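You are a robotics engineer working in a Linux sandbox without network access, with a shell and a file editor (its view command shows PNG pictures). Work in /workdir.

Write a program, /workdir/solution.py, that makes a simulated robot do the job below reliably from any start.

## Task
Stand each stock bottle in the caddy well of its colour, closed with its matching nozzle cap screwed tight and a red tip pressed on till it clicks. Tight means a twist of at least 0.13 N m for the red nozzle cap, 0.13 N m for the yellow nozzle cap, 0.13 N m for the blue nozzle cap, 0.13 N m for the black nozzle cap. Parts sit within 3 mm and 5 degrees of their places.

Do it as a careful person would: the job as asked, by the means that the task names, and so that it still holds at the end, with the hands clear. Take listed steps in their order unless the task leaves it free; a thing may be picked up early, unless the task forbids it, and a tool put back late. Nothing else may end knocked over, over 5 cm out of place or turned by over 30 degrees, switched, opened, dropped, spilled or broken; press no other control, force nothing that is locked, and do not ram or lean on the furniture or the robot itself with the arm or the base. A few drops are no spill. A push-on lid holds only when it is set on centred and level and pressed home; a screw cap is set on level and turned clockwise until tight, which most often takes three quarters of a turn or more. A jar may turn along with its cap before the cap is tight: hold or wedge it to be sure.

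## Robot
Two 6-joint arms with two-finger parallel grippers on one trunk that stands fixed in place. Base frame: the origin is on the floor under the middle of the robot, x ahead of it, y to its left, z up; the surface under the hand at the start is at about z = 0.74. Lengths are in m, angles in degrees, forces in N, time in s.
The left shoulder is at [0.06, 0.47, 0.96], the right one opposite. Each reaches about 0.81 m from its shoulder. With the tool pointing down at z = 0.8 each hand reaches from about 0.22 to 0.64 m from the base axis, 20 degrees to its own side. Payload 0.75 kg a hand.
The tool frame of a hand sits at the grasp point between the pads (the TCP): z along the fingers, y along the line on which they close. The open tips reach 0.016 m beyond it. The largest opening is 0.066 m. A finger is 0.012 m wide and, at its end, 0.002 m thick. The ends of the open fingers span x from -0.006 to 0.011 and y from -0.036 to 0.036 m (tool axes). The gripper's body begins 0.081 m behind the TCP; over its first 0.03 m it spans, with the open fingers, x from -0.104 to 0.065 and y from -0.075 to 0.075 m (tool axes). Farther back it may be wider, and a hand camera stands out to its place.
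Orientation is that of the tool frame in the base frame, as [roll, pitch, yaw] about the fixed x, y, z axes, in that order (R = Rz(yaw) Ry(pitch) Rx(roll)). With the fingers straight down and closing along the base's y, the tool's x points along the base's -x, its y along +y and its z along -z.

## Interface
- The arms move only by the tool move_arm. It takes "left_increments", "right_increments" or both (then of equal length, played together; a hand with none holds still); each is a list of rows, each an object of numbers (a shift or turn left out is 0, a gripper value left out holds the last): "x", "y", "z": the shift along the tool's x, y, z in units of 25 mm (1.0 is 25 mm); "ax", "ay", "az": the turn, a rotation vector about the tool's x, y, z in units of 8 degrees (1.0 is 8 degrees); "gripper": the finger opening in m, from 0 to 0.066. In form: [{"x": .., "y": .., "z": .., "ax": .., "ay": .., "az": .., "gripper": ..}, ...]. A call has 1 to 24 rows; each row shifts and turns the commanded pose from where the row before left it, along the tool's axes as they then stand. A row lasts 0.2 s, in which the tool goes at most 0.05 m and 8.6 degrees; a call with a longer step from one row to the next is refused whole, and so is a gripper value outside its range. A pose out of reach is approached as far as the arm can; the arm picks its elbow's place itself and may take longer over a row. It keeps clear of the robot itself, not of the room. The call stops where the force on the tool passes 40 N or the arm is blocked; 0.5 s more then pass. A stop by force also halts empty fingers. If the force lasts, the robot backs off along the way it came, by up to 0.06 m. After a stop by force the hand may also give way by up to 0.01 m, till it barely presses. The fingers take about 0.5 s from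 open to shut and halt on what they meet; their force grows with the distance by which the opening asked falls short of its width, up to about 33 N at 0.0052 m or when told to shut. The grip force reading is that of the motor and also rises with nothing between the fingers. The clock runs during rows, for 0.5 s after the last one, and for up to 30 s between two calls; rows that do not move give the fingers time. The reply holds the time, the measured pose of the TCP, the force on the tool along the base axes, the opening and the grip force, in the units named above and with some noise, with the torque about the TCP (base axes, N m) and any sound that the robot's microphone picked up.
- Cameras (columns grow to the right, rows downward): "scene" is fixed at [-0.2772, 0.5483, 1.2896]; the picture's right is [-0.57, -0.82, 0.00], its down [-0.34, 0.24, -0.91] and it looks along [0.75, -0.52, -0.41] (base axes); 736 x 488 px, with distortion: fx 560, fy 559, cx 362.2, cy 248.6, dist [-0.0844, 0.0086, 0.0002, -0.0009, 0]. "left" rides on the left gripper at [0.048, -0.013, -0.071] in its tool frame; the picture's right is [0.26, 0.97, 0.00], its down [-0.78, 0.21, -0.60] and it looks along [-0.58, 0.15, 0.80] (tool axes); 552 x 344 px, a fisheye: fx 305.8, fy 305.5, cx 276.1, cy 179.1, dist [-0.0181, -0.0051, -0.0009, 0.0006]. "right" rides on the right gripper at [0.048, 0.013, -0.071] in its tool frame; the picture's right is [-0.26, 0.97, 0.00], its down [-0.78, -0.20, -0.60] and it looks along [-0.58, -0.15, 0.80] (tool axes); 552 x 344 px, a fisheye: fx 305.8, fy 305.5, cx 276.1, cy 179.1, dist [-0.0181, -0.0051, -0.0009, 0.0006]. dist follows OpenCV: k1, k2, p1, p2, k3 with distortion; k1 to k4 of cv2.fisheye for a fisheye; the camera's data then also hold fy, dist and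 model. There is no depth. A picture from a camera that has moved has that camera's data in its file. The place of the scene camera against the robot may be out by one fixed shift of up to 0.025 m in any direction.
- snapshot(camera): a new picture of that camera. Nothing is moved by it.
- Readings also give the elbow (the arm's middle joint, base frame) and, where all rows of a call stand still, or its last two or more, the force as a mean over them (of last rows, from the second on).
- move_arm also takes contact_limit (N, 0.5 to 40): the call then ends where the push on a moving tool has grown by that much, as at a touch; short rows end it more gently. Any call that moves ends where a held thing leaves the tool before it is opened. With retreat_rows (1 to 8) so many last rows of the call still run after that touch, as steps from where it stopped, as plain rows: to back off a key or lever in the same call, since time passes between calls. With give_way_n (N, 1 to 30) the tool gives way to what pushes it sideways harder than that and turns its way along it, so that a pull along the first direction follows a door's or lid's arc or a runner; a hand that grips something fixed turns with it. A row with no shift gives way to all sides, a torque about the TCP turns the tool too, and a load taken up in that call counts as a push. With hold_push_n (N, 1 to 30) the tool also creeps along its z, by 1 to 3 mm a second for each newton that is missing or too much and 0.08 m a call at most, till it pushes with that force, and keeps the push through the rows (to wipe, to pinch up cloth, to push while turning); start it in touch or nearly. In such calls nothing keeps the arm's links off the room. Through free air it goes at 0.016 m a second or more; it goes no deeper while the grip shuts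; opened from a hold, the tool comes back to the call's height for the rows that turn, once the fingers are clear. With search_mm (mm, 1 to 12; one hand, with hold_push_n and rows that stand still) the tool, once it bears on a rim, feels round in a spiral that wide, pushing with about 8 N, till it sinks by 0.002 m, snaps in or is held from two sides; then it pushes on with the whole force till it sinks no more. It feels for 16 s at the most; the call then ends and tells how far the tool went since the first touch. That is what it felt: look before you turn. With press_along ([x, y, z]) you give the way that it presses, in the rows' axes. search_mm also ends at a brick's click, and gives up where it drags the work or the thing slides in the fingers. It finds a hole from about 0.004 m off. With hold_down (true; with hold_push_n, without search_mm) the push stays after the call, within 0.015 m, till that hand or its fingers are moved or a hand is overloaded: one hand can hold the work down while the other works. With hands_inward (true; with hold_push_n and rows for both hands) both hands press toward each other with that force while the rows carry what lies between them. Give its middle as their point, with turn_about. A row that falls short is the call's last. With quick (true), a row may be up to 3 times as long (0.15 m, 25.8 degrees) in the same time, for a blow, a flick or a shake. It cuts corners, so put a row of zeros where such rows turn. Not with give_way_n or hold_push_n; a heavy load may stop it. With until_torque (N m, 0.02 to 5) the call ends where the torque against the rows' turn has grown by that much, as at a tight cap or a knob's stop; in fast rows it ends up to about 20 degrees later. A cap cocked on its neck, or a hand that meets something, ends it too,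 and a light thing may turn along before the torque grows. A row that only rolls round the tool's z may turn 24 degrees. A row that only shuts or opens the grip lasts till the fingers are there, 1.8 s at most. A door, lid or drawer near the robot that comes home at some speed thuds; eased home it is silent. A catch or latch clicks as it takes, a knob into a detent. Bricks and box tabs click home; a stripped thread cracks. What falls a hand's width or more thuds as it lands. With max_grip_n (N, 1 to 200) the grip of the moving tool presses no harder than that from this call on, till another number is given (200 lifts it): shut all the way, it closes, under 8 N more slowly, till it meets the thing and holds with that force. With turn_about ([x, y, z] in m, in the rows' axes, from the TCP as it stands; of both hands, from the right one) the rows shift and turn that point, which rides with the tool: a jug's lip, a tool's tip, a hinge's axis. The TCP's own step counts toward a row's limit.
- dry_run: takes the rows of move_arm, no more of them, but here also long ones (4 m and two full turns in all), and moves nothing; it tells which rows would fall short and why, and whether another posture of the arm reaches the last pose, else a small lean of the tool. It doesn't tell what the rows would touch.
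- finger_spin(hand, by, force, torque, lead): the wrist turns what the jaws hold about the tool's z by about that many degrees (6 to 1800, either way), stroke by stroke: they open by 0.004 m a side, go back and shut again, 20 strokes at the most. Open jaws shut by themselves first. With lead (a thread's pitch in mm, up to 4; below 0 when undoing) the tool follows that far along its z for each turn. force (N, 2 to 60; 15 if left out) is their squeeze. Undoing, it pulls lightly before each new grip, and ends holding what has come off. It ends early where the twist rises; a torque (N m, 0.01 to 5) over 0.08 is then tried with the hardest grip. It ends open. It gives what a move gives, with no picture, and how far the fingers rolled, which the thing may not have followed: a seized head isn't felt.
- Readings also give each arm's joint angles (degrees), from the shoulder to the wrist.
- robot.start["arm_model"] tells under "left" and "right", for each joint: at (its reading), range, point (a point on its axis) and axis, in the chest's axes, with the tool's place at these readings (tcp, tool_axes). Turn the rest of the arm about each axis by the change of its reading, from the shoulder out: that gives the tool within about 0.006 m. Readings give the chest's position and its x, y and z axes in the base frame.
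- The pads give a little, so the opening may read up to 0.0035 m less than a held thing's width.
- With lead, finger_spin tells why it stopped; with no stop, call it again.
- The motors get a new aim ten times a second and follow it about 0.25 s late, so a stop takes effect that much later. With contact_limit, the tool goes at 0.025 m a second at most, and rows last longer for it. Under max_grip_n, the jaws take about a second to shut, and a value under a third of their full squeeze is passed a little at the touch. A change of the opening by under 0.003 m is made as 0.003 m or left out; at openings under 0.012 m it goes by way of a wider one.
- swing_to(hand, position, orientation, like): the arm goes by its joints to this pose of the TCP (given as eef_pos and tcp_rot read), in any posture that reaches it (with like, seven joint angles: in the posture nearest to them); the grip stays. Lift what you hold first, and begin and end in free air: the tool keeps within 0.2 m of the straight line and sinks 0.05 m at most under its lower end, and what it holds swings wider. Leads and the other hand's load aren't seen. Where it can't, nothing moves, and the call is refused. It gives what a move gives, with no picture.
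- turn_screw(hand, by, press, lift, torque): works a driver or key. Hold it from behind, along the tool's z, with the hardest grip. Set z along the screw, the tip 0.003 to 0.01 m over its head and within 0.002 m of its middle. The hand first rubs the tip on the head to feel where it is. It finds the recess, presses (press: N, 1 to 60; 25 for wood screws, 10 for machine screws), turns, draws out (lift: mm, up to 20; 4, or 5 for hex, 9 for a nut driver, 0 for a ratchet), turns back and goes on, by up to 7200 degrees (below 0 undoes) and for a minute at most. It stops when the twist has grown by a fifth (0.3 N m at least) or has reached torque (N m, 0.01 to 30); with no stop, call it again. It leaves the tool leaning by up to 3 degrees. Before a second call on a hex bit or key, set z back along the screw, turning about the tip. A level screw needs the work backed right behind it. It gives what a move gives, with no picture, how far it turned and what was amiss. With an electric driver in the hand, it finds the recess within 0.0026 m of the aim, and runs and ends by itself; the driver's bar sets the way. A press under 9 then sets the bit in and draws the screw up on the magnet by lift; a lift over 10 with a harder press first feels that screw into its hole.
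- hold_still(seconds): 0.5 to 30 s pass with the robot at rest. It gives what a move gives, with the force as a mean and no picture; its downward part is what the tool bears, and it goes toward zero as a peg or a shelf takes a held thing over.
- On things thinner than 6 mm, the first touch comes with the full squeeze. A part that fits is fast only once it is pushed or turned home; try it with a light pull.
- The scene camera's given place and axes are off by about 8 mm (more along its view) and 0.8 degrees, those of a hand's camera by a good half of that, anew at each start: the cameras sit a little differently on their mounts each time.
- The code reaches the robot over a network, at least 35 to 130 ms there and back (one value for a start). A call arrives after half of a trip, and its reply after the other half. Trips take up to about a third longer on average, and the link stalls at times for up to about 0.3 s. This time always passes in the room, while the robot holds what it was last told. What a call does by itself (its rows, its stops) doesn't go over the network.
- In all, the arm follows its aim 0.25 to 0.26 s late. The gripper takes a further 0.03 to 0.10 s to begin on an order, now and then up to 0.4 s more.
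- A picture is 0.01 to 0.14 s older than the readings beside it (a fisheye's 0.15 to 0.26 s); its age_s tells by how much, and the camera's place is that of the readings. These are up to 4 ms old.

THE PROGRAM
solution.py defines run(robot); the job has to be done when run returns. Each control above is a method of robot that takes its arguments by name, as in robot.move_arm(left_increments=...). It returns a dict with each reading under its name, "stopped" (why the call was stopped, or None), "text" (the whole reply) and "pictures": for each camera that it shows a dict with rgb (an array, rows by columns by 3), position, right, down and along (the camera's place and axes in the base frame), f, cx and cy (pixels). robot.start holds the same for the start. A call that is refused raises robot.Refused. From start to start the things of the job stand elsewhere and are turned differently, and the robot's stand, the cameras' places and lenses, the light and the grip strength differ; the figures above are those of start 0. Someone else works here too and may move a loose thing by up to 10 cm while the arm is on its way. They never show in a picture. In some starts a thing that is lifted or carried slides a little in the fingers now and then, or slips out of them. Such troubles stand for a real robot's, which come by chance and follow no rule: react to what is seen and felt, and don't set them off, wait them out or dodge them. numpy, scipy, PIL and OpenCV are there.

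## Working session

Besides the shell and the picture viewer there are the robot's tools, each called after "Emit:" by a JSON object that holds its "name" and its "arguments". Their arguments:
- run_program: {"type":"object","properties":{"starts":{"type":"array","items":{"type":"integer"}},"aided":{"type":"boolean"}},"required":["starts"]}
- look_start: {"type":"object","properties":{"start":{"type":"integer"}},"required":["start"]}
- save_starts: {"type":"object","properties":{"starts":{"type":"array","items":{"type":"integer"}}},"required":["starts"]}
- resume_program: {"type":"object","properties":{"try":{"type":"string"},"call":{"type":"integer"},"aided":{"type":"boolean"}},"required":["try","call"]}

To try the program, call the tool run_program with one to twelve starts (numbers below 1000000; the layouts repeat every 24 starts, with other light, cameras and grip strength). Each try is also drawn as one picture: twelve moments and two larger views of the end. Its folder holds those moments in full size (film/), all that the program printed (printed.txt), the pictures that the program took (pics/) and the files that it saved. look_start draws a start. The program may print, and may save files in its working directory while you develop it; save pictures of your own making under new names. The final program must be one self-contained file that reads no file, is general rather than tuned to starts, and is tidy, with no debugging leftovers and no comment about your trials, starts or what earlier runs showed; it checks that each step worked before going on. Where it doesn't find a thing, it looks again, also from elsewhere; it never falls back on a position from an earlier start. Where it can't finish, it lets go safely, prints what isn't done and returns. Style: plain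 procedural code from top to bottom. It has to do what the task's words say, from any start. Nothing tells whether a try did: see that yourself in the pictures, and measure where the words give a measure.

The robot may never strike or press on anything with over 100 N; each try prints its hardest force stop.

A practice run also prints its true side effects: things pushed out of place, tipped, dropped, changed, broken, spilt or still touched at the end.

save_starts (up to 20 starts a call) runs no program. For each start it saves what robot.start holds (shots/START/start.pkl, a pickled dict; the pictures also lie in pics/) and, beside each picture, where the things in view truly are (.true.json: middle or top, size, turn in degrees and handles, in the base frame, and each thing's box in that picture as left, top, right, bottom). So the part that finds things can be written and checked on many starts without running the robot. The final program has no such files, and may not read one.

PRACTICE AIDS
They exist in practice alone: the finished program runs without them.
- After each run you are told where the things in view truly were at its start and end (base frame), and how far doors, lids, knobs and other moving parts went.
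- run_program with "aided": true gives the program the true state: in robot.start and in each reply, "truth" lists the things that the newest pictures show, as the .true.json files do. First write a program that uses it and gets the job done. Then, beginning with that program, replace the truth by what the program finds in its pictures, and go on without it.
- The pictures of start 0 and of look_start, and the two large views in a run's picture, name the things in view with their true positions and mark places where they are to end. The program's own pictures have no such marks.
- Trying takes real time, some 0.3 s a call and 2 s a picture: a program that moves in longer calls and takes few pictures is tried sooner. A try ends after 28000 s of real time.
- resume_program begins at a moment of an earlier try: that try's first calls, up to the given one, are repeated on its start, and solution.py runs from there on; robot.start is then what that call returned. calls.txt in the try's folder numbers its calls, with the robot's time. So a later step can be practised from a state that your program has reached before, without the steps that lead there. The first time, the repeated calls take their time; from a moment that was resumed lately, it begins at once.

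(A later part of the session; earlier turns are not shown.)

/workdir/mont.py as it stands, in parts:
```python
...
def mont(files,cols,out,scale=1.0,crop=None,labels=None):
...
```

```bash
cd /workdir; ls -R runs/005_start3 | head -40; cut -c1-420 runs/005_start3/printed.txt | grep -v "^right_\|^chest" | head -120; head -5 runs/005_start3/calls.txt
```

```text
runs/005_start3:
calls.txt
film
film.png
pics
printed.txt
solution.py

runs/005_start3/film:
00_0s.png
01_6s.png
02_6s.png
03_11s.png
04_11s.png
05_17s.png
06_17s.png
07_23s.png
08_23s.png
09_29s.png
10_29s.png
11_30s.png

runs/005_start3/pics:
000_left.json
000_left.png
000_right.json
000_right.png
000_scene.json
000_scene.png
035_left.json
035_left.png
['Refused', 'start']
start 0.0 [0.3373, 0.104, 1.0165] [178.9, -0.8, 179.7] [0.1, 0.2, -0.4] [52.8, 21.2, 0.0, 69.2, 0.0, 91.0, 52.5] ['scene', 'right', 'left'] None
zero 0.8 [0.3371, 0.1045, 1.0166] [178.8, -0.9, 179.7] [0.6, -0.6, 0.5] [52.8, 21.2, 0.0, 69.2, 0.0, 91.1, 52.5] [] None
t: 0.8
left_eef_pos: [0.3371, 0.1045, 1.0166]
left_tcp_rot: [178.8, -0.9, 179.7]
left_contact_force: [0.6, -0.6, 0.5]
left_mean force: [-1.37, 1.83, -0.95]
left_torque: [0.02, 0.05, -0.06]
left_opening: 0.0659
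left_gripper_force: 0.1
left_joint angles: [52.8, 21.2, 0.0, 69.2, 0.0, 91.1, 52.5]
left_elbow: [0.1589, 0.339, 1.2178]
left joints allow a turn about the tool's z of: [220.0, -120.0]
dict_keys(['stopped', 'text', 't', 'left_eef_pos', 'left_tcp_rot', 'left_contact_force', 'left_mean force', 'left_torque', 'left_opening', 'left_gripper_force', 'left_joint angles', 'left_elbow', 'right_eef_pos', 'right_tcp_rot', 'right_contact_force', 'right_mean force', 'right_torque', 'right_opening', 'right_gripper_force', 'right_joint angles', 'right_elbow', "left joints allow a turn about the tool's z of", 'che
0.727663516998291
zero 1.6 [0.3372, 0.1044, 1.0165] [178.8, -0.8, 179.7] [0.7, -0.5, 0.4] [52.8, 21.2, 0.0, 69.2, 0.0, 91.1, 52.5] [] None
zero 2.3 [0.3372, 0.1044, 1.0165] [178.8, -0.8, 179.7] [0.6, -1.5, 0.6] [52.8, 21.2, 0.0, 69.2, 0.0, 91.1, 52.5] [] None
y-100 3.7 [0.3385, 0.0051, 1.0148] [178.7, -0.7, 179.5] [-3.7, 5.9, -1.5] [59.1, 49.1, 0.0, 20.9, -0.1, 111.6, 58.5] [] None
zero 4.9 [0.3387, 0.0047, 1.0151] [178.7, -0.7, 179.6] [-3.7, 6.5, -2.2] [59.1, 49.4, 0.0, 20.1, -0.1, 111.9, 58.6] [] None
y+100 6.3 [0.3377, 0.1008, 1.0123] [178.4, -1.1, -180.0] [4.4, -5.7, 1.3] [53.1, 22.2, 0.0, 68.4, -0.1, 91.3, 53.0] [] None
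zero 7.5 [0.3372, 0.102, 1.0111] [178.4, -1.1, 179.9] [4.0, -5.3, 1.7] [53.0, 22.0, 0.0, 68.9, -0.1, 91.1, 52.9] [] None
z-1 8.5 [0.3372, 0.1021, 1.0111] [178.4, -1.1, 179.9] [3.2, -4.3, 0.5] [53.0, 22.0, 0.0, 68.9, -0.1, 91.1, 52.9] [] None
z-1 9.4 [0.337, 0.1027, 1.0113] [178.2, -1.2, 179.9] [2.0, -2.7, -0.7] [53.0, 22.0, 0.0, 68.9, -0.1, 91.2, 52.9] [] None
z-1 10.4 [0.3363, 0.1032, 1.0116] [178.1, -1.3, 179.9] [0.6, -1.7, -1.8] [53.0, 22.0, 0.0, 68.9, -0.1, 91.5, 52.9] [] None
z-1 11.4 [0.3363, 0.1032, 1.0119] [178.1, -1.3, 179.9] [1.2, -2.8, -1.1] [53.0, 22.0, 0.0, 68.9, -0.1, 91.5, 52.9] [] None
z-1 12.4 [0.3358, 0.1039, 1.0122] [177.9, -1.4, 179.9] [-0.7, 0.3, -2.5] [53.0, 21.9, 0.0, 68.9, -0.1, 91.7, 52.9] [] None
z+1 13.3 [0.3359, 0.1039, 1.0125] [177.9, -1.4, 179.9] [1.0, -1.8, -0.6] [53.0, 21.9, 0.0, 68.9, -0.1, 91.7, 52.9] [] None
z+1 14.3 [0.3362, 0.1036, 1.0127] [178.1, -1.3, 179.9] [1.3, -2.1, -0.9] [53.0, 21.9, 0.0, 68.9, -0.1, 91.6, 52.9] [] None
z+1 15.3 [0.3365, 0.1033, 1.0128] [178.2, -1.3, 179.9] [1.0, -2.1, 0.1] [53.0, 21.9, 0.0, 68.8, -0.1, 91.5, 52.9] [] None
z+1 16.3 [0.3369, 0.1029, 1.0129] [178.3, -1.2, 179.9] [2.0, -3.6, 0.5] [53.0, 21.9, 0.0, 68.9, -0.1, 91.4, 52.9] [] None
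z+1 17.3 [0.3374, 0.1024, 1.0131] [178.5, -1.0, 179.9] [2.6, -6.0, 1.7] [53.0, 21.8, 0.0, 68.9, -0.1, 91.1, 52.9] [] None
z+1 18.2 [0.3373, 0.1024, 1.012] [178.5, -1.0, 179.9] [4.1, -4.5, 1.4] [53.0, 21.8, 0.0, 69.1, -0.1, 90.9, 52.9] [] None
x+1 19.2 [0.3371, 0.1027, 1.0116] [178.5, -1.0, 179.9] [4.4, -5.8, 2.0] [53.0, 21.8, 0.0, 69.2, -0.1, 90.9, 52.9] [] None
x+1 20.2 [0.3367, 0.1032, 1.0105] [178.4, -1.1, 179.9] [3.8, -5.6, 1.5] [53.0, 21.7, 0.0, 69.5, -0.1, 90.7, 52.9] [] None
x+1 21.2 [0.3366, 0.1033, 1.0104] [178.4, -1.1, 179.9] [4.8, -5.1, 1.7] [53.0, 21.7, 0.0, 69.6, -0.1, 90.7, 52.9] [] None
x+1 22.2 [0.3363, 0.1033, 1.0115] [178.5, -1.0, 179.9] [6.1, -5.4, 1.0] [53.1, 21.5, 0.0, 69.7, -0.1, 90.7, 52.9] [] None
x+1 23.2 [0.3353, 0.1037, 1.0106] [178.4, -1.0, 179.8] [4.8, -6.1, 1.0] [53.1, 21.5, 0.0, 69.9, -0.1, 90.5, 52.9] [] None
x-1 24.2 [0.3352, 0.1038, 1.0107] [178.4, -1.0, 179.8] [4.6, -5.2, 0.9] [53.1, 21.4, 0.0, 69.9, -0.1, 90.5, 52.9] [] None
x-1 25.1 [0.3351, 0.1038, 1.0108] [178.4, -1.0, 179.8] [2.9, -4.6, -0.4] [53.1, 21.4, 0.0, 70.0, -0.1, 90.5, 52.9] [] None
x-1 26.1 [0.3351, 0.1038, 1.0109] [178.4, -1.0, 179.8] [1.6, -2.6, 0.4] [53.1, 21.4, 0.0, 70.0, -0.1, 90.5, 52.9] [] None
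x-1 27.1 [0.3349, 0.104, 1.0112] [178.3, -1.1, 179.8] [-1.8, 1.5, -1.9] [53.1, 21.4, 0.0, 69.9, -0.1, 90.7, 52.9] [] None
x-1 28.1 [0.335, 0.1041, 1.0114] [178.3, -1.1, 179.8] [-1.4, 1.5, -2.2] [53.1, 21.4, 0.0, 69.9, -0.1, 90.8, 52.9] [] None
x-1 29.1 [0.3354, 0.1035, 1.0124] [178.5, -1.0, 179.8] [-2.6, 4.1, -3.3] [53.1, 21.4, 0.0, 69.7, -0.1, 90.8, 52.8] [] None
29.120360851287842
taken dict_keys(['stopped', 'text', 'taken', 'truth', 'pictures'])
31.26732087135315
{'stopped': None, 'text': 'left hand would fall short: row 1 (row 1: the arm is stretched; short by 0.274 m and 0.0 degrees; no clear posture reaches the last pose from here)', 'left hand would fall short': 'row 1 (row 1: the arm is stretched; short by 0.274 m and 0.0 degrees; no clear posture reaches the last pose from here)', 'truth': [{'name': 'bottle caddy', 'centre': [0.493, -0.015, 0.773], 'size': [0.304, 0.088
{'stopped': None, 'text': 'every row is in reach', 'every row is in reach': '', 'truth': [{'name': 'bottle caddy', 'centre': [0.493, -0.015, 0.773], 'size': [0.304, 0.088, 0.048], 'yaw': -90.0, 'tilt': 0, 'foot_top_z': [0.749, 0.797]}, {'name': 'red stock bottle', 'centre': [0.535, 0.303, 0.83], 'size': [0.051, 0.051, 0.162], 'yaw': 173.0, 'tilt': 0, 'foot_top_z': [0.749, 0.911]}, {'name': 'yellow stock bottle', 'cen
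t: 30.3
left_eef_pos: [0.3356, 0.1034, 1.0126]
left_tcp_rot: [178.5, -1.0, 179.8]
left_contact_force: [-2.4, 2.4, -1.6]
left_mean force: [-2.26, 2.24, -2.17]
left_torque: [-0.05, -0.05, 0.05]
left_opening: 0.0659
left_gripper_force: 0.1
left_joint angles: [53.1, 21.4, 0.0, 69.6, -0.1, 90.8, 52.8]
left_elbow: [0.1589, 0.338, 1.2181]
[{'name': 'bottle caddy', 'centre': [0.493, -0.015, 0.773], 'size': [0.304, 0.088, 0.048], 'yaw': -90.0, 'tilt': 0, 'foot_top_z': [0.749, 0.797]}, {'name': 'red stock bottle', 'centre': [0.535, 0.303, 0.83], 'size': [0.051, 0.051, 0.162], 'yaw': 173.0, 'tilt': 0, 'foot_top_z': [0.749, 0.911]}, {'name': 'yellow stock bottle', 'centre': [0.455, 0.286, 0.83], 'size': [0.051, 0.051, 0.162], 'yaw': 58.0, 'tilt': 0, 'foot_
1 0.8 s move_arm
2 1.6 s move_arm
3 2.3 s move_arm
4 3.7 s move_arm
5 4.9 s move_arm
```

```bash
cd /workdir; mkdir -p src exp; cat > src/kin0.py <<'E'
import numpy as np, cv2, time
from scipy.spatial.transform import Rotation as Rot
SH={'left':np.array([0.06,0.47,0.96]),'right':np.array([0.06,-0.47,0.96])}
def rx(a): c,s=np.cos(a),np.sin(a); return np.array([[1,0,0],[0,c,-s],[0,s,c]])
def ry(a): c,s=np.cos(a),np.sin(a); return np.array([[c,0,s],[0,1,0],[-s,0,c]])
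def rz(a): c,s=np.cos(a),np.sin(a); return np.array([[c,-s,0],[s,c,0],[0,0,1]])
D=np.pi/180
def fk(hand,q):
    R=rz(q[0])@ry(q[1]); p=SH[hand]+R@[0.06,0,0.3]
    R=R@ry(q[2]); p=p+R@[0,0,0.3]
    R=R@rz(q[3])@ry(q[4])@rz(q[5])
    return p+R[:,2]*0.1997,R
def wrap(a): return (a+np.pi)%(2*np.pi)-np.pi
def ik(hand,p,R,near=None):
    w=p-R[:,2]*0.1997-SH[hand]; h=np.arctan2(w[1],w[0]); r=np.hypot(w[0],w[1]); d=np.linalg.norm(w)
    L1=np.hypot(0.06,0.3); o=np.arctan2(0.06,0.3)
    c=(d*d-L1*L1-0.09)/(2*L1*0.3)
    if abs(c)>1: return None
    b=np.arccos(c); a=np.arctan2(r,w[2])-np.arctan2(0.3*np.sin(b),L1+0.3*np.cos(b))
    q1,q2=a-o,b+o
    M=(rz(h)@ry(q1+q2)).T@R
    t=np.arccos(np.clip(M[2,2],-1,1)); u=np.arctan2(M[1,2],M[0,2]); v=np.arctan2(M[2,1],-M[2,0])
    S=[np.array([h,q1,q2,u,t,v]),np.array([h,q1,q2,wrap(u+np.pi),-t,wrap(v+np.pi)])]
    return min(S,key=lambda s:abs(s[3]) if near is None else np.abs(s-near).sum())
def joints(r,hand):
    j=np.array(r[hand+'_joint angles'])*D; s=-1 if hand=='left' else 1
    return np.array([s*j[0],j[1],j[3],s*j[4],j[5],s*j[6]])
def like(hand,q):
    s=-1 if hand=='left' else 1
    return [float(x/D) for x in (s*q[0],q[1],0,q[2],s*q[3],q[4],s*q[5])]
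def pose(r,hand): return np.array(r[hand+'_eef_pos']),Rot.from_euler('xyz',r[hand+'_tcp_rot'],degrees=True).as_matrix()
def rpy(R): return [float(x) for x in Rot.from_matrix(R).as_euler('xyz',degrees=True)]
def rvec(R): return Rot.from_matrix(R).as_rotvec()
def rmat(v): return Rot.from_rotvec(v).as_matrix()
def tool(head=0,lean=0,spin=0):
    return rz(head*D)@ry(np.pi-lean*D)@rz(spin*D)
def rows(p0,R0,p1,R1,n=None,step=0.03,ang=7):
    v=rvec(R0.T@R1)
    if n is None: n=int(max(1,np.ceil(np.linalg.norm(p1-p0)/step),np.ceil(np.linalg.norm(v)/D/ang)))
    out=[]
    for i in range(n):
        s=(R0@rmat(v*i/n)).T@(p1-p0)/n/0.025; a=v/n/D/8
        out.append(dict(x=float(s[0]),y=float(s[1]),z=float(s[2]),ax=float(a[0]),ay=float(a[1]),az=float(a[2])))
    return out
E
cat > src/log.py <<'E'
import pickle as _pk, time as _tm
class _Log:
    def __init__(s,robot):
        s._r=robot; s.start=robot.start; s.Refused=robot.Refused; s._f=open('log.pkl','wb'); s._n=0; s._w('start',{},robot.start)
    def _w(s,name,kw,r):
        r2=dict(r); r2['pictures']={c:{k:(cv2.imencode('.png',v[:,:,::-1])[1] if k=='rgb' else v) for k,v in p.items()} for c,p in r.get('pictures',{}).items()}
        _pk.dump((s._n,name,kw,r2,_tm.time()),s._f); s._f.flush(); s._n+=1
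    def note(s,name,**kw):
        _pk.dump((s._n-1,'note:'+name,kw,{},_tm.time()),s._f); s._f.flush()
    def __getattr__(s,name):
        def f(**kw):
            r=getattr(s._r,name)(**kw); s._w(name,kw,r); return r
        return f
E
cat > rl.py <<'E'
import pickle,glob,cv2,numpy as np
def rundir(n):
    return sorted(glob.glob(f'/workdir/runs/{int(n):03d}_*'))[0]
def load(n,decode=True):
    fs=glob.glob(rundir(n)+'/**/log.pkl',recursive=True)
    f=open(fs[0],'rb'); out=[]
    while True:
        try: e=pickle.load(f)
        except Exception: break
        if decode:
            for p in e[3].get('pictures',{}).values(): p['rgb']=cv2.imdecode(p['rgb'],1)[:,:,::-1].copy()
        out.append(e)
    return out
E
cat > exp/e1.py <<'E'
def run(robot):
    robot=_Log(robot)
    T={t['name']:t for t in robot.start['truth']}
    def go(hand,p,R,pic=True):
        p=np.array(p,float); q=ik(hand,p,R)
        if q is None: print('no ik',p); return
        try: r=robot.swing_to(hand=hand,position=[float(x) for x in p],orientation=rpy(R),like=like(hand,q))
        except robot.Refused as e: print('refused',e); return
        r=robot.hold_still(seconds=0.5)
        pm,Rm=pose(r,hand)
        print(hand,r['t'],np.round(p,3),'dp',np.round((pm-p)*1000,1),'dq',np.round((joints(r,hand)-q)/D,2),'q',np.round(q/D),r['stopped'])
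        if pic: robot.snapshot(camera=hand)
    go('left',[0.25,0.40,1.05],tool(),False)
    h='right'
    for p,a in [([0.33,-0.1,0.95],(0,0,0)),([0.33,-0.1,0.95],(0,0,40)),([0.33,-0.1,0.95],(0,0,-40)),([0.33,-0.1,0.95],(45,-20,45)),([0.40,-0.1,0.95],(45,20,45)),
                ([0.42,-0.12,0.88],(0,0,0)),([0.25,-0.25,0.95],(20,0,0)),([0.25,-0.25,1.1],(20,0,0)),([0.45,-0.3,0.95],(90,0,0)),([0.38,-0.266,0.80],(0,0,0)),([0.40,-0.155,0.79],(0,0,0)),([0.40,-0.155,0.79],(45,0,0)),([0.40,-0.15,0.9],(45,0,0)),
                ([0.42,-0.12,0.98],(45,45,180-10)),([0.42,-0.12,0.98],(45,80,170)),([0.33,-0.1,1.0],(45,0,170))]:
        go(h,p,tool(*a))
    go('right',[0.25,-0.40,1.05],tool(),False)
    h='left'
    for p,a in [([0.33,0.1,1.0],(0,0,0)),([0.385,0.168,0.96],(0,0,0)),([0.30,0.168,0.96],(0,0,0)),([0.36,0.05,0.95],(-45,0,0)),([0.25,0.3,1.0],(-20,0,0))]:
        go(h,p,tool(*a))
    for g in [0.05,0.039,0.025,0.012,0.0]:
        robot.move_arm(left_increments=[{'gripper':g},{},{}]); robot.snapshot(camera='left')
    robot.snapshot(camera='scene')
E
cat src/kin0.py src/log.py exp/e1.py > solution.py
python3 -c "
import pickle
exec(open('src/kin0.py').read())
s=pickle.load(open('shots/0/start.pkl','rb'))
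for h in SH:
    p,R=fk(h,joints(s,h)); print(p,rpy(R),s[h+'_eef_pos'],s[h+'_tcp_rot'],like(h,ik(h,*pose(s,h))))
"
```

```text
[0.33195354 0.12191534 1.04097669] [178.97972346865762, -0.8056701628958012, 179.70717366647398] [0.332, 0.1226, 1.0408] [178.9, -0.8, 179.8] [51.96427262519011, 17.23201000230719, 0.0, 70.53588178558861, -0.05260894232428807, 93.5912112016295, 51.75392029444569]
[ 0.30372004 -0.18159628  1.06600133] [-179.01140069470205, -0.8442405738049599, -179.70728370796948] [0.3038, -0.1821, 1.0663] [-179.1, -0.7, -179.8] [49.768298110763745, 4.126699980087238, 0.0, 83.76128330866283, -0.05099840235008636, 93.25103586811015, 49.56041409557329]
```

Emit:
{"name": "run_program", "arguments": {"starts": [3,27,51], "aided": true}}

```text
start 3: the program ran to its end; ended at 69 s after 76 calls; force stops 0; side effects: none; picture: runs/006_start3/film.png
truly, at the start (base frame, m): bottle caddy middle [0.493, -0.015, 0.773], turned -90.0 degrees; red stock bottle middle [0.535, 0.303, 0.83], turned 173.0 degrees; yellow stock bottle middle [0.455, 0.286, 0.83], turned 58.0 degrees; blue stock bottle middle [0.543, 0.214, 0.83], turned -51.0 degrees; black stock bottle middle [0.399, 0.168, 0.83], turned 106.0 degrees; red nozzle cap middle [0.402, -0.266, 0.766], turned -143.0 degrees; red nozzle tip middle [0.347, 0.002, 0.751], turned -178.0 degrees; yellow nozzle cap middle [0.317, -0.248, 0.757], turned 47.0 degrees; red nozzle tip middle [0.36, 0.048, 0.755], turned 101.0 degrees; blue nozzle cap middle [0.573, -0.238, 0.762], turned 59.0 degrees; red nozzle tip middle [0.396, -0.016, 0.755], turned 70.0 degrees; black nozzle cap middle [0.483, -0.271, 0.766], turned 80.0 degrees; red nozzle tip middle [0.421, -0.155, 0.755],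 turned 47.0 degrees; grey work board middle [0.455, -0.015, 0.744], turned -90.0 degrees; stock leaflet middle [0.743, 0.084, 0.873], turned -97.0 degrees
truly, at the end (base frame, m): bottle caddy middle [0.493, -0.015, 0.773], turned -90.0 degrees; red stock bottle middle [0.535, 0.303, 0.83], turned 173.0 degrees; yellow stock bottle middle [0.455, 0.286, 0.83], turned 58.0 degrees; blue stock bottle middle [0.543, 0.214, 0.83], turned -51.0 degrees; black stock bottle middle [0.399, 0.168, 0.83], turned 106.0 degrees; red nozzle cap middle [0.402, -0.266, 0.766], turned -143.0 degrees; red nozzle tip middle [0.347, 0.002, 0.751], turned -178.0 degrees; yellow nozzle cap middle [0.317, -0.248, 0.757], turned 47.0 degrees; red nozzle tip middle [0.36, 0.048, 0.755], turned 101.0 degrees; blue nozzle cap middle [0.573, -0.238, 0.762], turned 59.0 degrees; red nozzle tip middle [0.396, -0.016, 0.755], turned 70.0 degrees; black nozzle cap middle [0.483, -0.271, 0.766], turned 80.0 degrees; red nozzle tip middle [0.421, -0.155, 0.755], turned 47.0 degrees; grey work board middle [0.455, -0.015, 0.744], turned -90.0 degrees
.3 [ 0.33 -0.1   0.95] dp [-2.9 -2.3 -8.6] dq [0.12 0.71 0.59 0.   0.1  0.32] q [54. 21. 82. -0. 77. 14.] None
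right 12.8 [ 0.33 -0.1   0.95] dp [-3.3 -1.8 -8.6] dq [ 0.17  0.44  1.19 -0.02 -0.54 -0.45] q [ 53.  37.  59.   3. 105.  53.] None
right 15.8 [ 0.4  -0.1   0.95] dp [ -2.7  -0.2 -16.5] dq [ 0.1   1.96 -0.13  0.21  0.54 -0.06] q [48. 18. 90. -1. 53. 48.] None
right 18.1 [ 0.42 -0.12  0.88] dp [-4.  -3.  -9.1] dq [ 0.11  0.66  0.81  0.   -0.07  0.21] q [44. 34. 74. -0. 71. 44.] None
right 20.9 [ 0.25 -0.25  0.95] dp [ 0.7 -1.5 -5.6] dq [-0.38  1.19 -0.12  0.1   0.13  0.32] q [ 49.  -9. 121.  -0.  67.  29.] None
right 23.4 [ 0.25 -0.25  1.1 ] dp [  0.7  -1.6 -10.7] dq [-0.28  1.    1.08  0.1  -0.08  0.32] q [ 49. -13.  96.  -0.  96.  29.] None
right 26.6 [ 0.45 -0.3   0.95] dp [-5.7 -1.  -8.3] dq [ 0.25  0.53  0.87 -0.1   0.2   0.35] q [ 24.  15.  91.   0.  74. -66.] None
right 29.8 [ 0.38  -0.266  0.8  ] dp [ 0.2 -2.  -2.2] dq [-0.22  0.56 -0.36 -0.1   0.4  -0.22] q [ 33.  22. 113.  -0.  44.  33.] None
right 32.1 [ 0.4   -0.155  0.79 ] dp [-4.7 -5.5 -7.4] dq [-0.11  0.67  0.66 -0.1   0.17 -0.31] q [43. 36. 91. -0. 53. 43.] None
right 34.7 [ 0.4   -0.155  0.79 ] dp [-4.9 -5.  -7.8] dq [-0.11  0.77  0.56 -0.    0.17  0.39] q [43. 36. 91.  0. 53. -2.] None
right 36.9 [ 0.4  -0.15  0.9 ] dp [ -3.6  -6.4 -19.6] dq [-0.26  2.11  0.57 -0.1   0.22 -0.06] q [43. 26. 84.  0. 70. -2.] None
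right 41.0 [ 0.42 -0.12  0.98] dp [  0.9  -2.3 -14.5] dq [-0.18  1.51  0.02 -0.22  0.25 -0.02] q [ 44.   6. 110.   2.  19. 167.] None
right 44.1 [ 0.42 -0.12  0.98] dp [ 0.3  0.  -4.6] dq [ 0.13  0.42 -0.11  0.63  0.61 -0.53] q [ 44.  10. 130.  -2. -40. 171.] None
refused it found no way there; nothing moved
right 48.6 [ 0.25 -0.4   1.05] dp [-2.7  0.  -7.6] dq [ 0.38  0.7   0.95 -0.1  -0.05  0.48] q [ 20. -30. 120.  -0.  90.  20.] None
left 51.4 [0.33 0.1  1.  ] dp [-1.5  4.1 -8.6] dq [ 0.18  0.43  1.   -0.1   0.06  0.48] q [-54.  20.  74.   0.  86. -54.] None
left 53.6 [0.385 0.168 0.96 ] dp [ -0.7   1.4 -14.3] dq [ 0.1   1.72  0.21 -0.1  -0.03 -0.2 ] q [-43.  18.  84.   0.  77. -43.] None
left 55.8 [0.3   0.168 0.96 ] dp [  0.3   1.3 -11.1] dq [ 0.23  1.64  0.08 -0.1  -0.02  0.53] q [-52.   8. 100.   0.  73. -52.] None
left 58.5 [0.36 0.05 0.95] dp [ -0.1   5.  -10.2] dq [ 0.36  0.57  1.11 -0.   -0.18 -0.34] q [-54.  34.  61.   0.  85.  -9.] None
left 61.6 [0.25 0.3  1.  ] dp [-0.5 -0.2 -4.8] dq [ 0.02  0.98  0.03 -0.2  -0.01  0.72] q [-42. -18. 121.   0.  78. -22.] None

start 27: the program ran to its end; ended at 71 s after 76 calls; force stops 0; side effects: none; picture: runs/006_start27/film.png
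truly, at the start (base frame, m): bottle caddy middle [0.493, -0.015, 0.773], turned -90.0 degrees; red stock bottle middle [0.535, 0.303, 0.83], turned 173.0 degrees; yellow stock bottle middle [0.455, 0.286, 0.83], turned 58.0 degrees; blue stock bottle middle [0.543, 0.214, 0.83], turned -51.0 degrees; black stock bottle middle [0.399, 0.168, 0.83], turned 106.0 degrees; red nozzle cap middle [0.402, -0.266, 0.766], turned -143.0 degrees; red nozzle tip middle [0.347, 0.002, 0.751], turned -178.0 degrees; yellow nozzle cap middle [0.317, -0.248, 0.757], turned 47.0 degrees; red nozzle tip middle [0.36, 0.048, 0.755], turned 101.0 degrees; blue nozzle cap middle [0.573, -0.238, 0.762], turned 59.0 degrees; red nozzle tip middle [0.396, -0.016, 0.755], turned 70.0 degrees; black nozzle cap middle [0.483, -0.271, 0.766], turned 80.0 degrees; red nozzle tip middle [0.421, -0.155, 0.755], turned 47.0 degrees; grey work board middle [0.455, -0.015, 0.744], turned -90.0 degrees
truly, at the end (base frame, m): bottle caddy middle [0.493, -0.015, 0.773], turned -90.0 degrees; red stock bottle middle [0.535, 0.303, 0.83], turned 173.0 degrees; yellow stock bottle middle [0.455, 0.286, 0.83], turned 58.0 degrees; blue stock bottle middle [0.543, 0.214, 0.83], turned -51.0 degrees; black stock bottle middle [0.399, 0.168, 0.83], turned 106.0 degrees; red nozzle cap middle [0.402, -0.266, 0.766], turned -143.0 degrees; red nozzle tip middle [0.347, 0.002, 0.751], turned -178.0 degrees; yellow nozzle cap middle [0.317, -0.248, 0.757], turned 47.0 degrees; red nozzle tip middle [0.36, 0.048, 0.755], turned 101.0 degrees; blue nozzle cap middle [0.573, -0.238, 0.762], turned 59.0 degrees; red nozzle tip middle [0.396, -0.016, 0.755], turned 70.0 degrees; black nozzle cap middle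 [0.483, -0.271, 0.766], turned 80.0 degrees; red nozzle tip middle [0.421, -0.155, 0.755], turned 47.0 degrees; grey work board middle [0.455, -0.015, 0.744], turned -90.0 degrees
[ 0.33 -0.1   0.95] dp [ 0.3 -2.2 -7.2] dq [-0.18  0.81  0.19  0.   -0.    0.22] q [54. 21. 82. -0. 77. 14.] None
right 13.4 [ 0.33 -0.1   0.95] dp [-3.5 -1.1 -8.2] dq [ 0.27  0.64  0.69 -0.12 -0.14 -0.45] q [ 53.  37.  59.   3. 105.  53.] None
right 16.4 [ 0.4  -0.1   0.95] dp [ -3.2  -0.1 -16.4] dq [ 0.2   1.86 -0.03  0.11  0.44  0.04] q [48. 18. 90. -1. 53. 48.] None
right 18.8 [ 0.42 -0.12  0.88] dp [-5.  -2.9 -9.3] dq [ 0.21  0.46  1.11 -0.1  -0.37  0.31] q [44. 34. 74. -0. 71. 44.] None
right 21.7 [ 0.25 -0.25  0.95] dp [ 0.2 -1.4 -5.1] dq [-0.18  1.19 -0.22  0.    0.33  0.22] q [ 49.  -9. 121.  -0.  67.  29.] None
right 24.2 [ 0.25 -0.25  1.1 ] dp [  0.4  -1.5 -10.6] dq [-0.28  1.1   0.98  0.    0.02  0.22] q [ 49. -13.  96.  -0.  96.  29.] None
right 27.5 [ 0.45 -0.3   0.95] dp [-5.1 -1.2 -7.5] dq [ 0.25  0.63  0.57 -0.2   0.4   0.45] q [ 24.  15.  91.   0.  74. -66.] None
right 30.7 [ 0.38  -0.266  0.8  ] dp [ 0.3 -1.6 -2.2] dq [-0.22  0.56 -0.36  0.    0.4  -0.22] q [ 33.  22. 113.  -0.  44.  33.] None
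right 33.2 [ 0.4   -0.155  0.79 ] dp [-4.7 -5.5 -7.2] dq [-0.11  0.57  0.76  0.    0.17 -0.31] q [43. 36. 91. -0. 53. 43.] None
right 35.7 [ 0.4   -0.155  0.79 ] dp [-3.8 -5.1 -7.3] dq [-0.11  0.57  0.66 -0.2  -0.03  0.69] q [43. 36. 91.  0. 53. -2.] None
right 38.0 [ 0.4  -0.15  0.9 ] dp [ -3.9  -6.7 -20.4] dq [-0.16  1.91  0.97 -0.3  -0.08  0.34] q [43. 26. 84.  0. 70. -2.] None
right 42.2 [ 0.42 -0.12  0.98] dp [  0.5  -1.9 -14.7] dq [-0.18  1.61 -0.08  0.08  0.35 -0.52] q [ 44.   6. 110.   2.  19. 167.] None
right 45.4 [ 0.42 -0.12  0.98] dp [-0.9  0.4 -4.3] dq [ 0.13  0.22 -0.11  0.23  0.81 -0.33] q [ 44.  10. 130.  -2. -40. 171.] None
refused it found no way there; nothing moved
right 50.0 [ 0.25 -0.4   1.05] dp [-1.9  0.  -7.5] dq [ 0.28  0.7   0.85 -0.1  -0.15  0.38] q [ 20. -30. 120.  -0.  90.  20.] None
left 52.8 [0.33 0.1  1.  ] dp [-1.1  4.2 -8.5] dq [ 0.18  0.53  0.9  -0.    0.16  0.38] q [-54.  20.  74.   0.  86. -54.] None
left 55.0 [0.385 0.168 0.96 ] dp [ -0.1   1.3 -14. ] dq [ 0.1   1.82  0.01 -0.    0.17 -0.4 ] q [-43.  18.  84.   0.  77. -43.] None
left 57.3 [0.3   0.168 0.96 ] dp [  0.1   1.  -10.8] dq [ 0.13  1.64 -0.02 -0.    0.18  0.33] q [-52.   8. 100.   0.  73. -52.] None
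left 60.1 [0.36 0.05 0.95] dp [-0.6  4.7 -9.6] dq [ 0.26  0.37  1.21 -0.1  -0.28 -0.24] q [-54.  34.  61.   0.  85.  -9.] None
left 63.2 [0.25 0.3  1.  ] dp [-0.7 -0.6 -4.4] dq [-0.18  0.98 -0.07 -0.    0.19  0.52] q [-42. -18. 121.   0.  78. -22.] None

start 51: the program ran to its end; ended at 69 s after 76 calls; force stops 0; side effects: none; picture: runs/006_start51/film.png
truly, at the start (base frame, m): bottle caddy middle [0.493, -0.015, 0.773], turned -90.0 degrees; red stock bottle middle [0.535, 0.303, 0.83], turned 173.0 degrees; yellow stock bottle middle [0.455, 0.286, 0.83], turned 58.0 degrees; blue stock bottle middle [0.543, 0.214, 0.83], turned -51.0 degrees; black stock bottle middle [0.399, 0.168, 0.83], turned 106.0 degrees; red nozzle cap middle [0.402, -0.266, 0.766], turned -143.0 degrees; red nozzle tip middle [0.347, 0.002, 0.751], turned -178.0 degrees; yellow nozzle cap middle [0.317, -0.248, 0.757], turned 47.0 degrees; red nozzle tip middle [0.36, 0.048, 0.755], turned 101.0 degrees; blue nozzle cap middle [0.573, -0.238, 0.762], turned 59.0 degrees; red nozzle tip middle [0.396, -0.016, 0.755], turned 70.0 degrees; black nozzle cap middle [0.483, -0.271, 0.766], turned 80.0 degrees; red nozzle tip middle [0.421, -0.155, 0.755], turned 47.0 degrees; grey work board middle [0.455, -0.015, 0.744], turned -90.0 degrees
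truly, at the end (base frame, m): bottle caddy middle [0.493, -0.015, 0.773], turned -90.0 degrees; red stock bottle middle [0.535, 0.303, 0.83], turned 173.0 degrees; yellow stock bottle middle [0.455, 0.286, 0.83], turned 58.0 degrees; blue stock bottle middle [0.543, 0.214, 0.83], turned -51.0 degrees; black stock bottle middle [0.399, 0.168, 0.83], turned 106.0 degrees; red nozzle cap middle [0.402, -0.266, 0.766], turned -143.0 degrees; red nozzle tip middle [0.347, 0.002, 0.751], turned -178.0 degrees; yellow nozzle cap middle [0.317, -0.248, 0.757], turned 47.0 degrees; red nozzle tip middle [0.36, 0.048, 0.755], turned 101.0 degrees; blue nozzle cap middle [0.573, -0.238, 0.762], turned 59.0 degrees; red nozzle tip middle [0.396, -0.016, 0.755], turned 70.0 degrees; black nozzle cap middle [0.483, -0.271, 0.766], turned 80.0 degrees; red nozzle tip middle [0.421, -0.155, 0.755], turned 47.0 degrees; grey work board middle [0.455, -0.015, 0.744], turned -90.0 degrees
.2 [ 0.33 -0.1   0.95] dp [-1.2 -1.  -6.2] dq [0.02 0.71 0.19 0.   0.1  0.22] q [54. 21. 82. -0. 77. 14.] None
right 12.7 [ 0.33 -0.1   0.95] dp [-2.8 -1.4 -8.1] dq [ 0.27  0.74  0.59 -0.22 -0.04 -0.45] q [ 53.  37.  59.   3. 105.  53.] None
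right 15.7 [ 0.4  -0.1   0.95] dp [ -3.6   0.4 -16.4] dq [ 0.3   1.86 -0.03  0.11  0.34  0.24] q [48. 18. 90. -1. 53. 48.] None
right 18.0 [ 0.42 -0.12  0.88] dp [-4.8 -3.3 -9.2] dq [ 0.11  0.56  0.91  0.   -0.07  0.31] q [44. 34. 74. -0. 71. 44.] None
right 20.9 [ 0.25 -0.25  0.95] dp [ 0.4 -1.3 -5.3] dq [-0.38  1.09 -0.12  0.2   0.23  0.12] q [ 49.  -9. 121.  -0.  67.  29.] None
right 23.4 [ 0.25 -0.25  1.1 ] dp [  0.5  -1.  -10.4] dq [-0.28  1.1   0.88  0.2  -0.08  0.12] q [ 49. -13.  96.  -0.  96.  29.] None
right 26.6 [ 0.45 -0.3   0.95] dp [-5.6 -0.8 -7.3] dq [ 0.25  0.53  0.77 -0.1   0.3   0.35] q [ 24.  15.  91.   0.  74. -66.] None
right 29.9 [ 0.38  -0.266  0.8  ] dp [-0.1 -2.3 -2. ] dq [-0.42  0.26  0.04  0.2  -0.1  -0.42] q [ 33.  22. 113.  -0.  44.  33.] None
right 32.3 [ 0.4   -0.155  0.79 ] dp [-5.1 -4.9 -7.6] dq [-0.11  0.57  0.86  0.1  -0.13 -0.41] q [43. 36. 91. -0. 53. 43.] None
right 34.8 [ 0.4   -0.155  0.79 ] dp [-3.9 -4.8 -7.5] dq [-0.11  0.67  0.66 -0.   -0.23  0.49] q [43. 36. 91.  0. 53. -2.] None
right 37.0 [ 0.4  -0.15  0.9 ] dp [ -3.5  -7.  -20. ] dq [-0.36  1.91  1.07 -0.1  -0.18  0.04] q [43. 26. 84.  0. 70. -2.] None
right 41.1 [ 0.42 -0.12  0.98] dp [  0.6  -2.1 -14.7] dq [-0.28  1.61  0.02 -0.02  0.35 -0.72] q [ 44.   6. 110.   2.  19. 167.] None
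right 44.2 [ 0.42 -0.12  0.98] dp [-0.8  0.2 -4.4] dq [ 0.13  0.32 -0.11  0.13  0.71 -0.53] q [ 44.  10. 130.  -2. -40. 171.] None
refused it found no way there; nothing moved
right 48.8 [ 0.25 -0.4   1.05] dp [-2.5 -0.5 -7.3] dq [ 0.28  0.6   0.95 -0.1  -0.05  0.68] q [ 20. -30. 120.  -0.  90.  20.] None
left 51.6 [0.33 0.1  1.  ] dp [-1.2  3.8 -8.3] dq [ 0.18  0.43  0.9  -0.    0.06  0.48] q [-54.  20.  74.   0.  86. -54.] None
left 53.8 [0.385 0.168 0.96 ] dp [ -0.1   1.4 -13.4] dq [ 0.1   1.72  0.01 -0.    0.07 -0.2 ] q [-43.  18.  84.   0.  77. -43.] None
left 56.0 [0.3   0.168 0.96 ] dp [  0.4   1.2 -10.4] dq [ 0.13  1.54 -0.02 -0.   -0.02  0.43] q [-52.   8. 100.   0.  73. -52.] None
left 58.7 [0.36 0.05 0.95] dp [ -0.6   4.4 -10.1] dq [ 0.26  0.77  0.61 -0.    0.42 -0.34] q [-54.  34.  61.   0.  85.  -9.] None
left 61.8 [0.25 0.3  1.  ] dp [-0.4 -0.8 -4.2] dq [-0.08  0.88  0.03 -0.2   0.09  0.52] q [-42. -18. 121.   0.  78. -22.] None
```

```bash
cd /workdir; ls runs/006_start3; python3 -c "
from rl import *; from mont import *
L=load(6)
P=[(e[0],list(e[3]['pictures'].values())[0]['rgb'][:,:,::-1]) for e in L if e[1]=='snapshot']
print(len(P))
mont([p[1].copy() for p in P[:12]],3,'v/a.png',1.0,labels=[p[0] for p in P[:12]])
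mont([p[1].copy() for p in P[12:-1]],3,'v/b.png',1.0,labels=[p[0] for p in P[12:]])
"
```

```text
calls.txt
film
film.png
log.pkl
pics
printed.txt
solution.py
26
```

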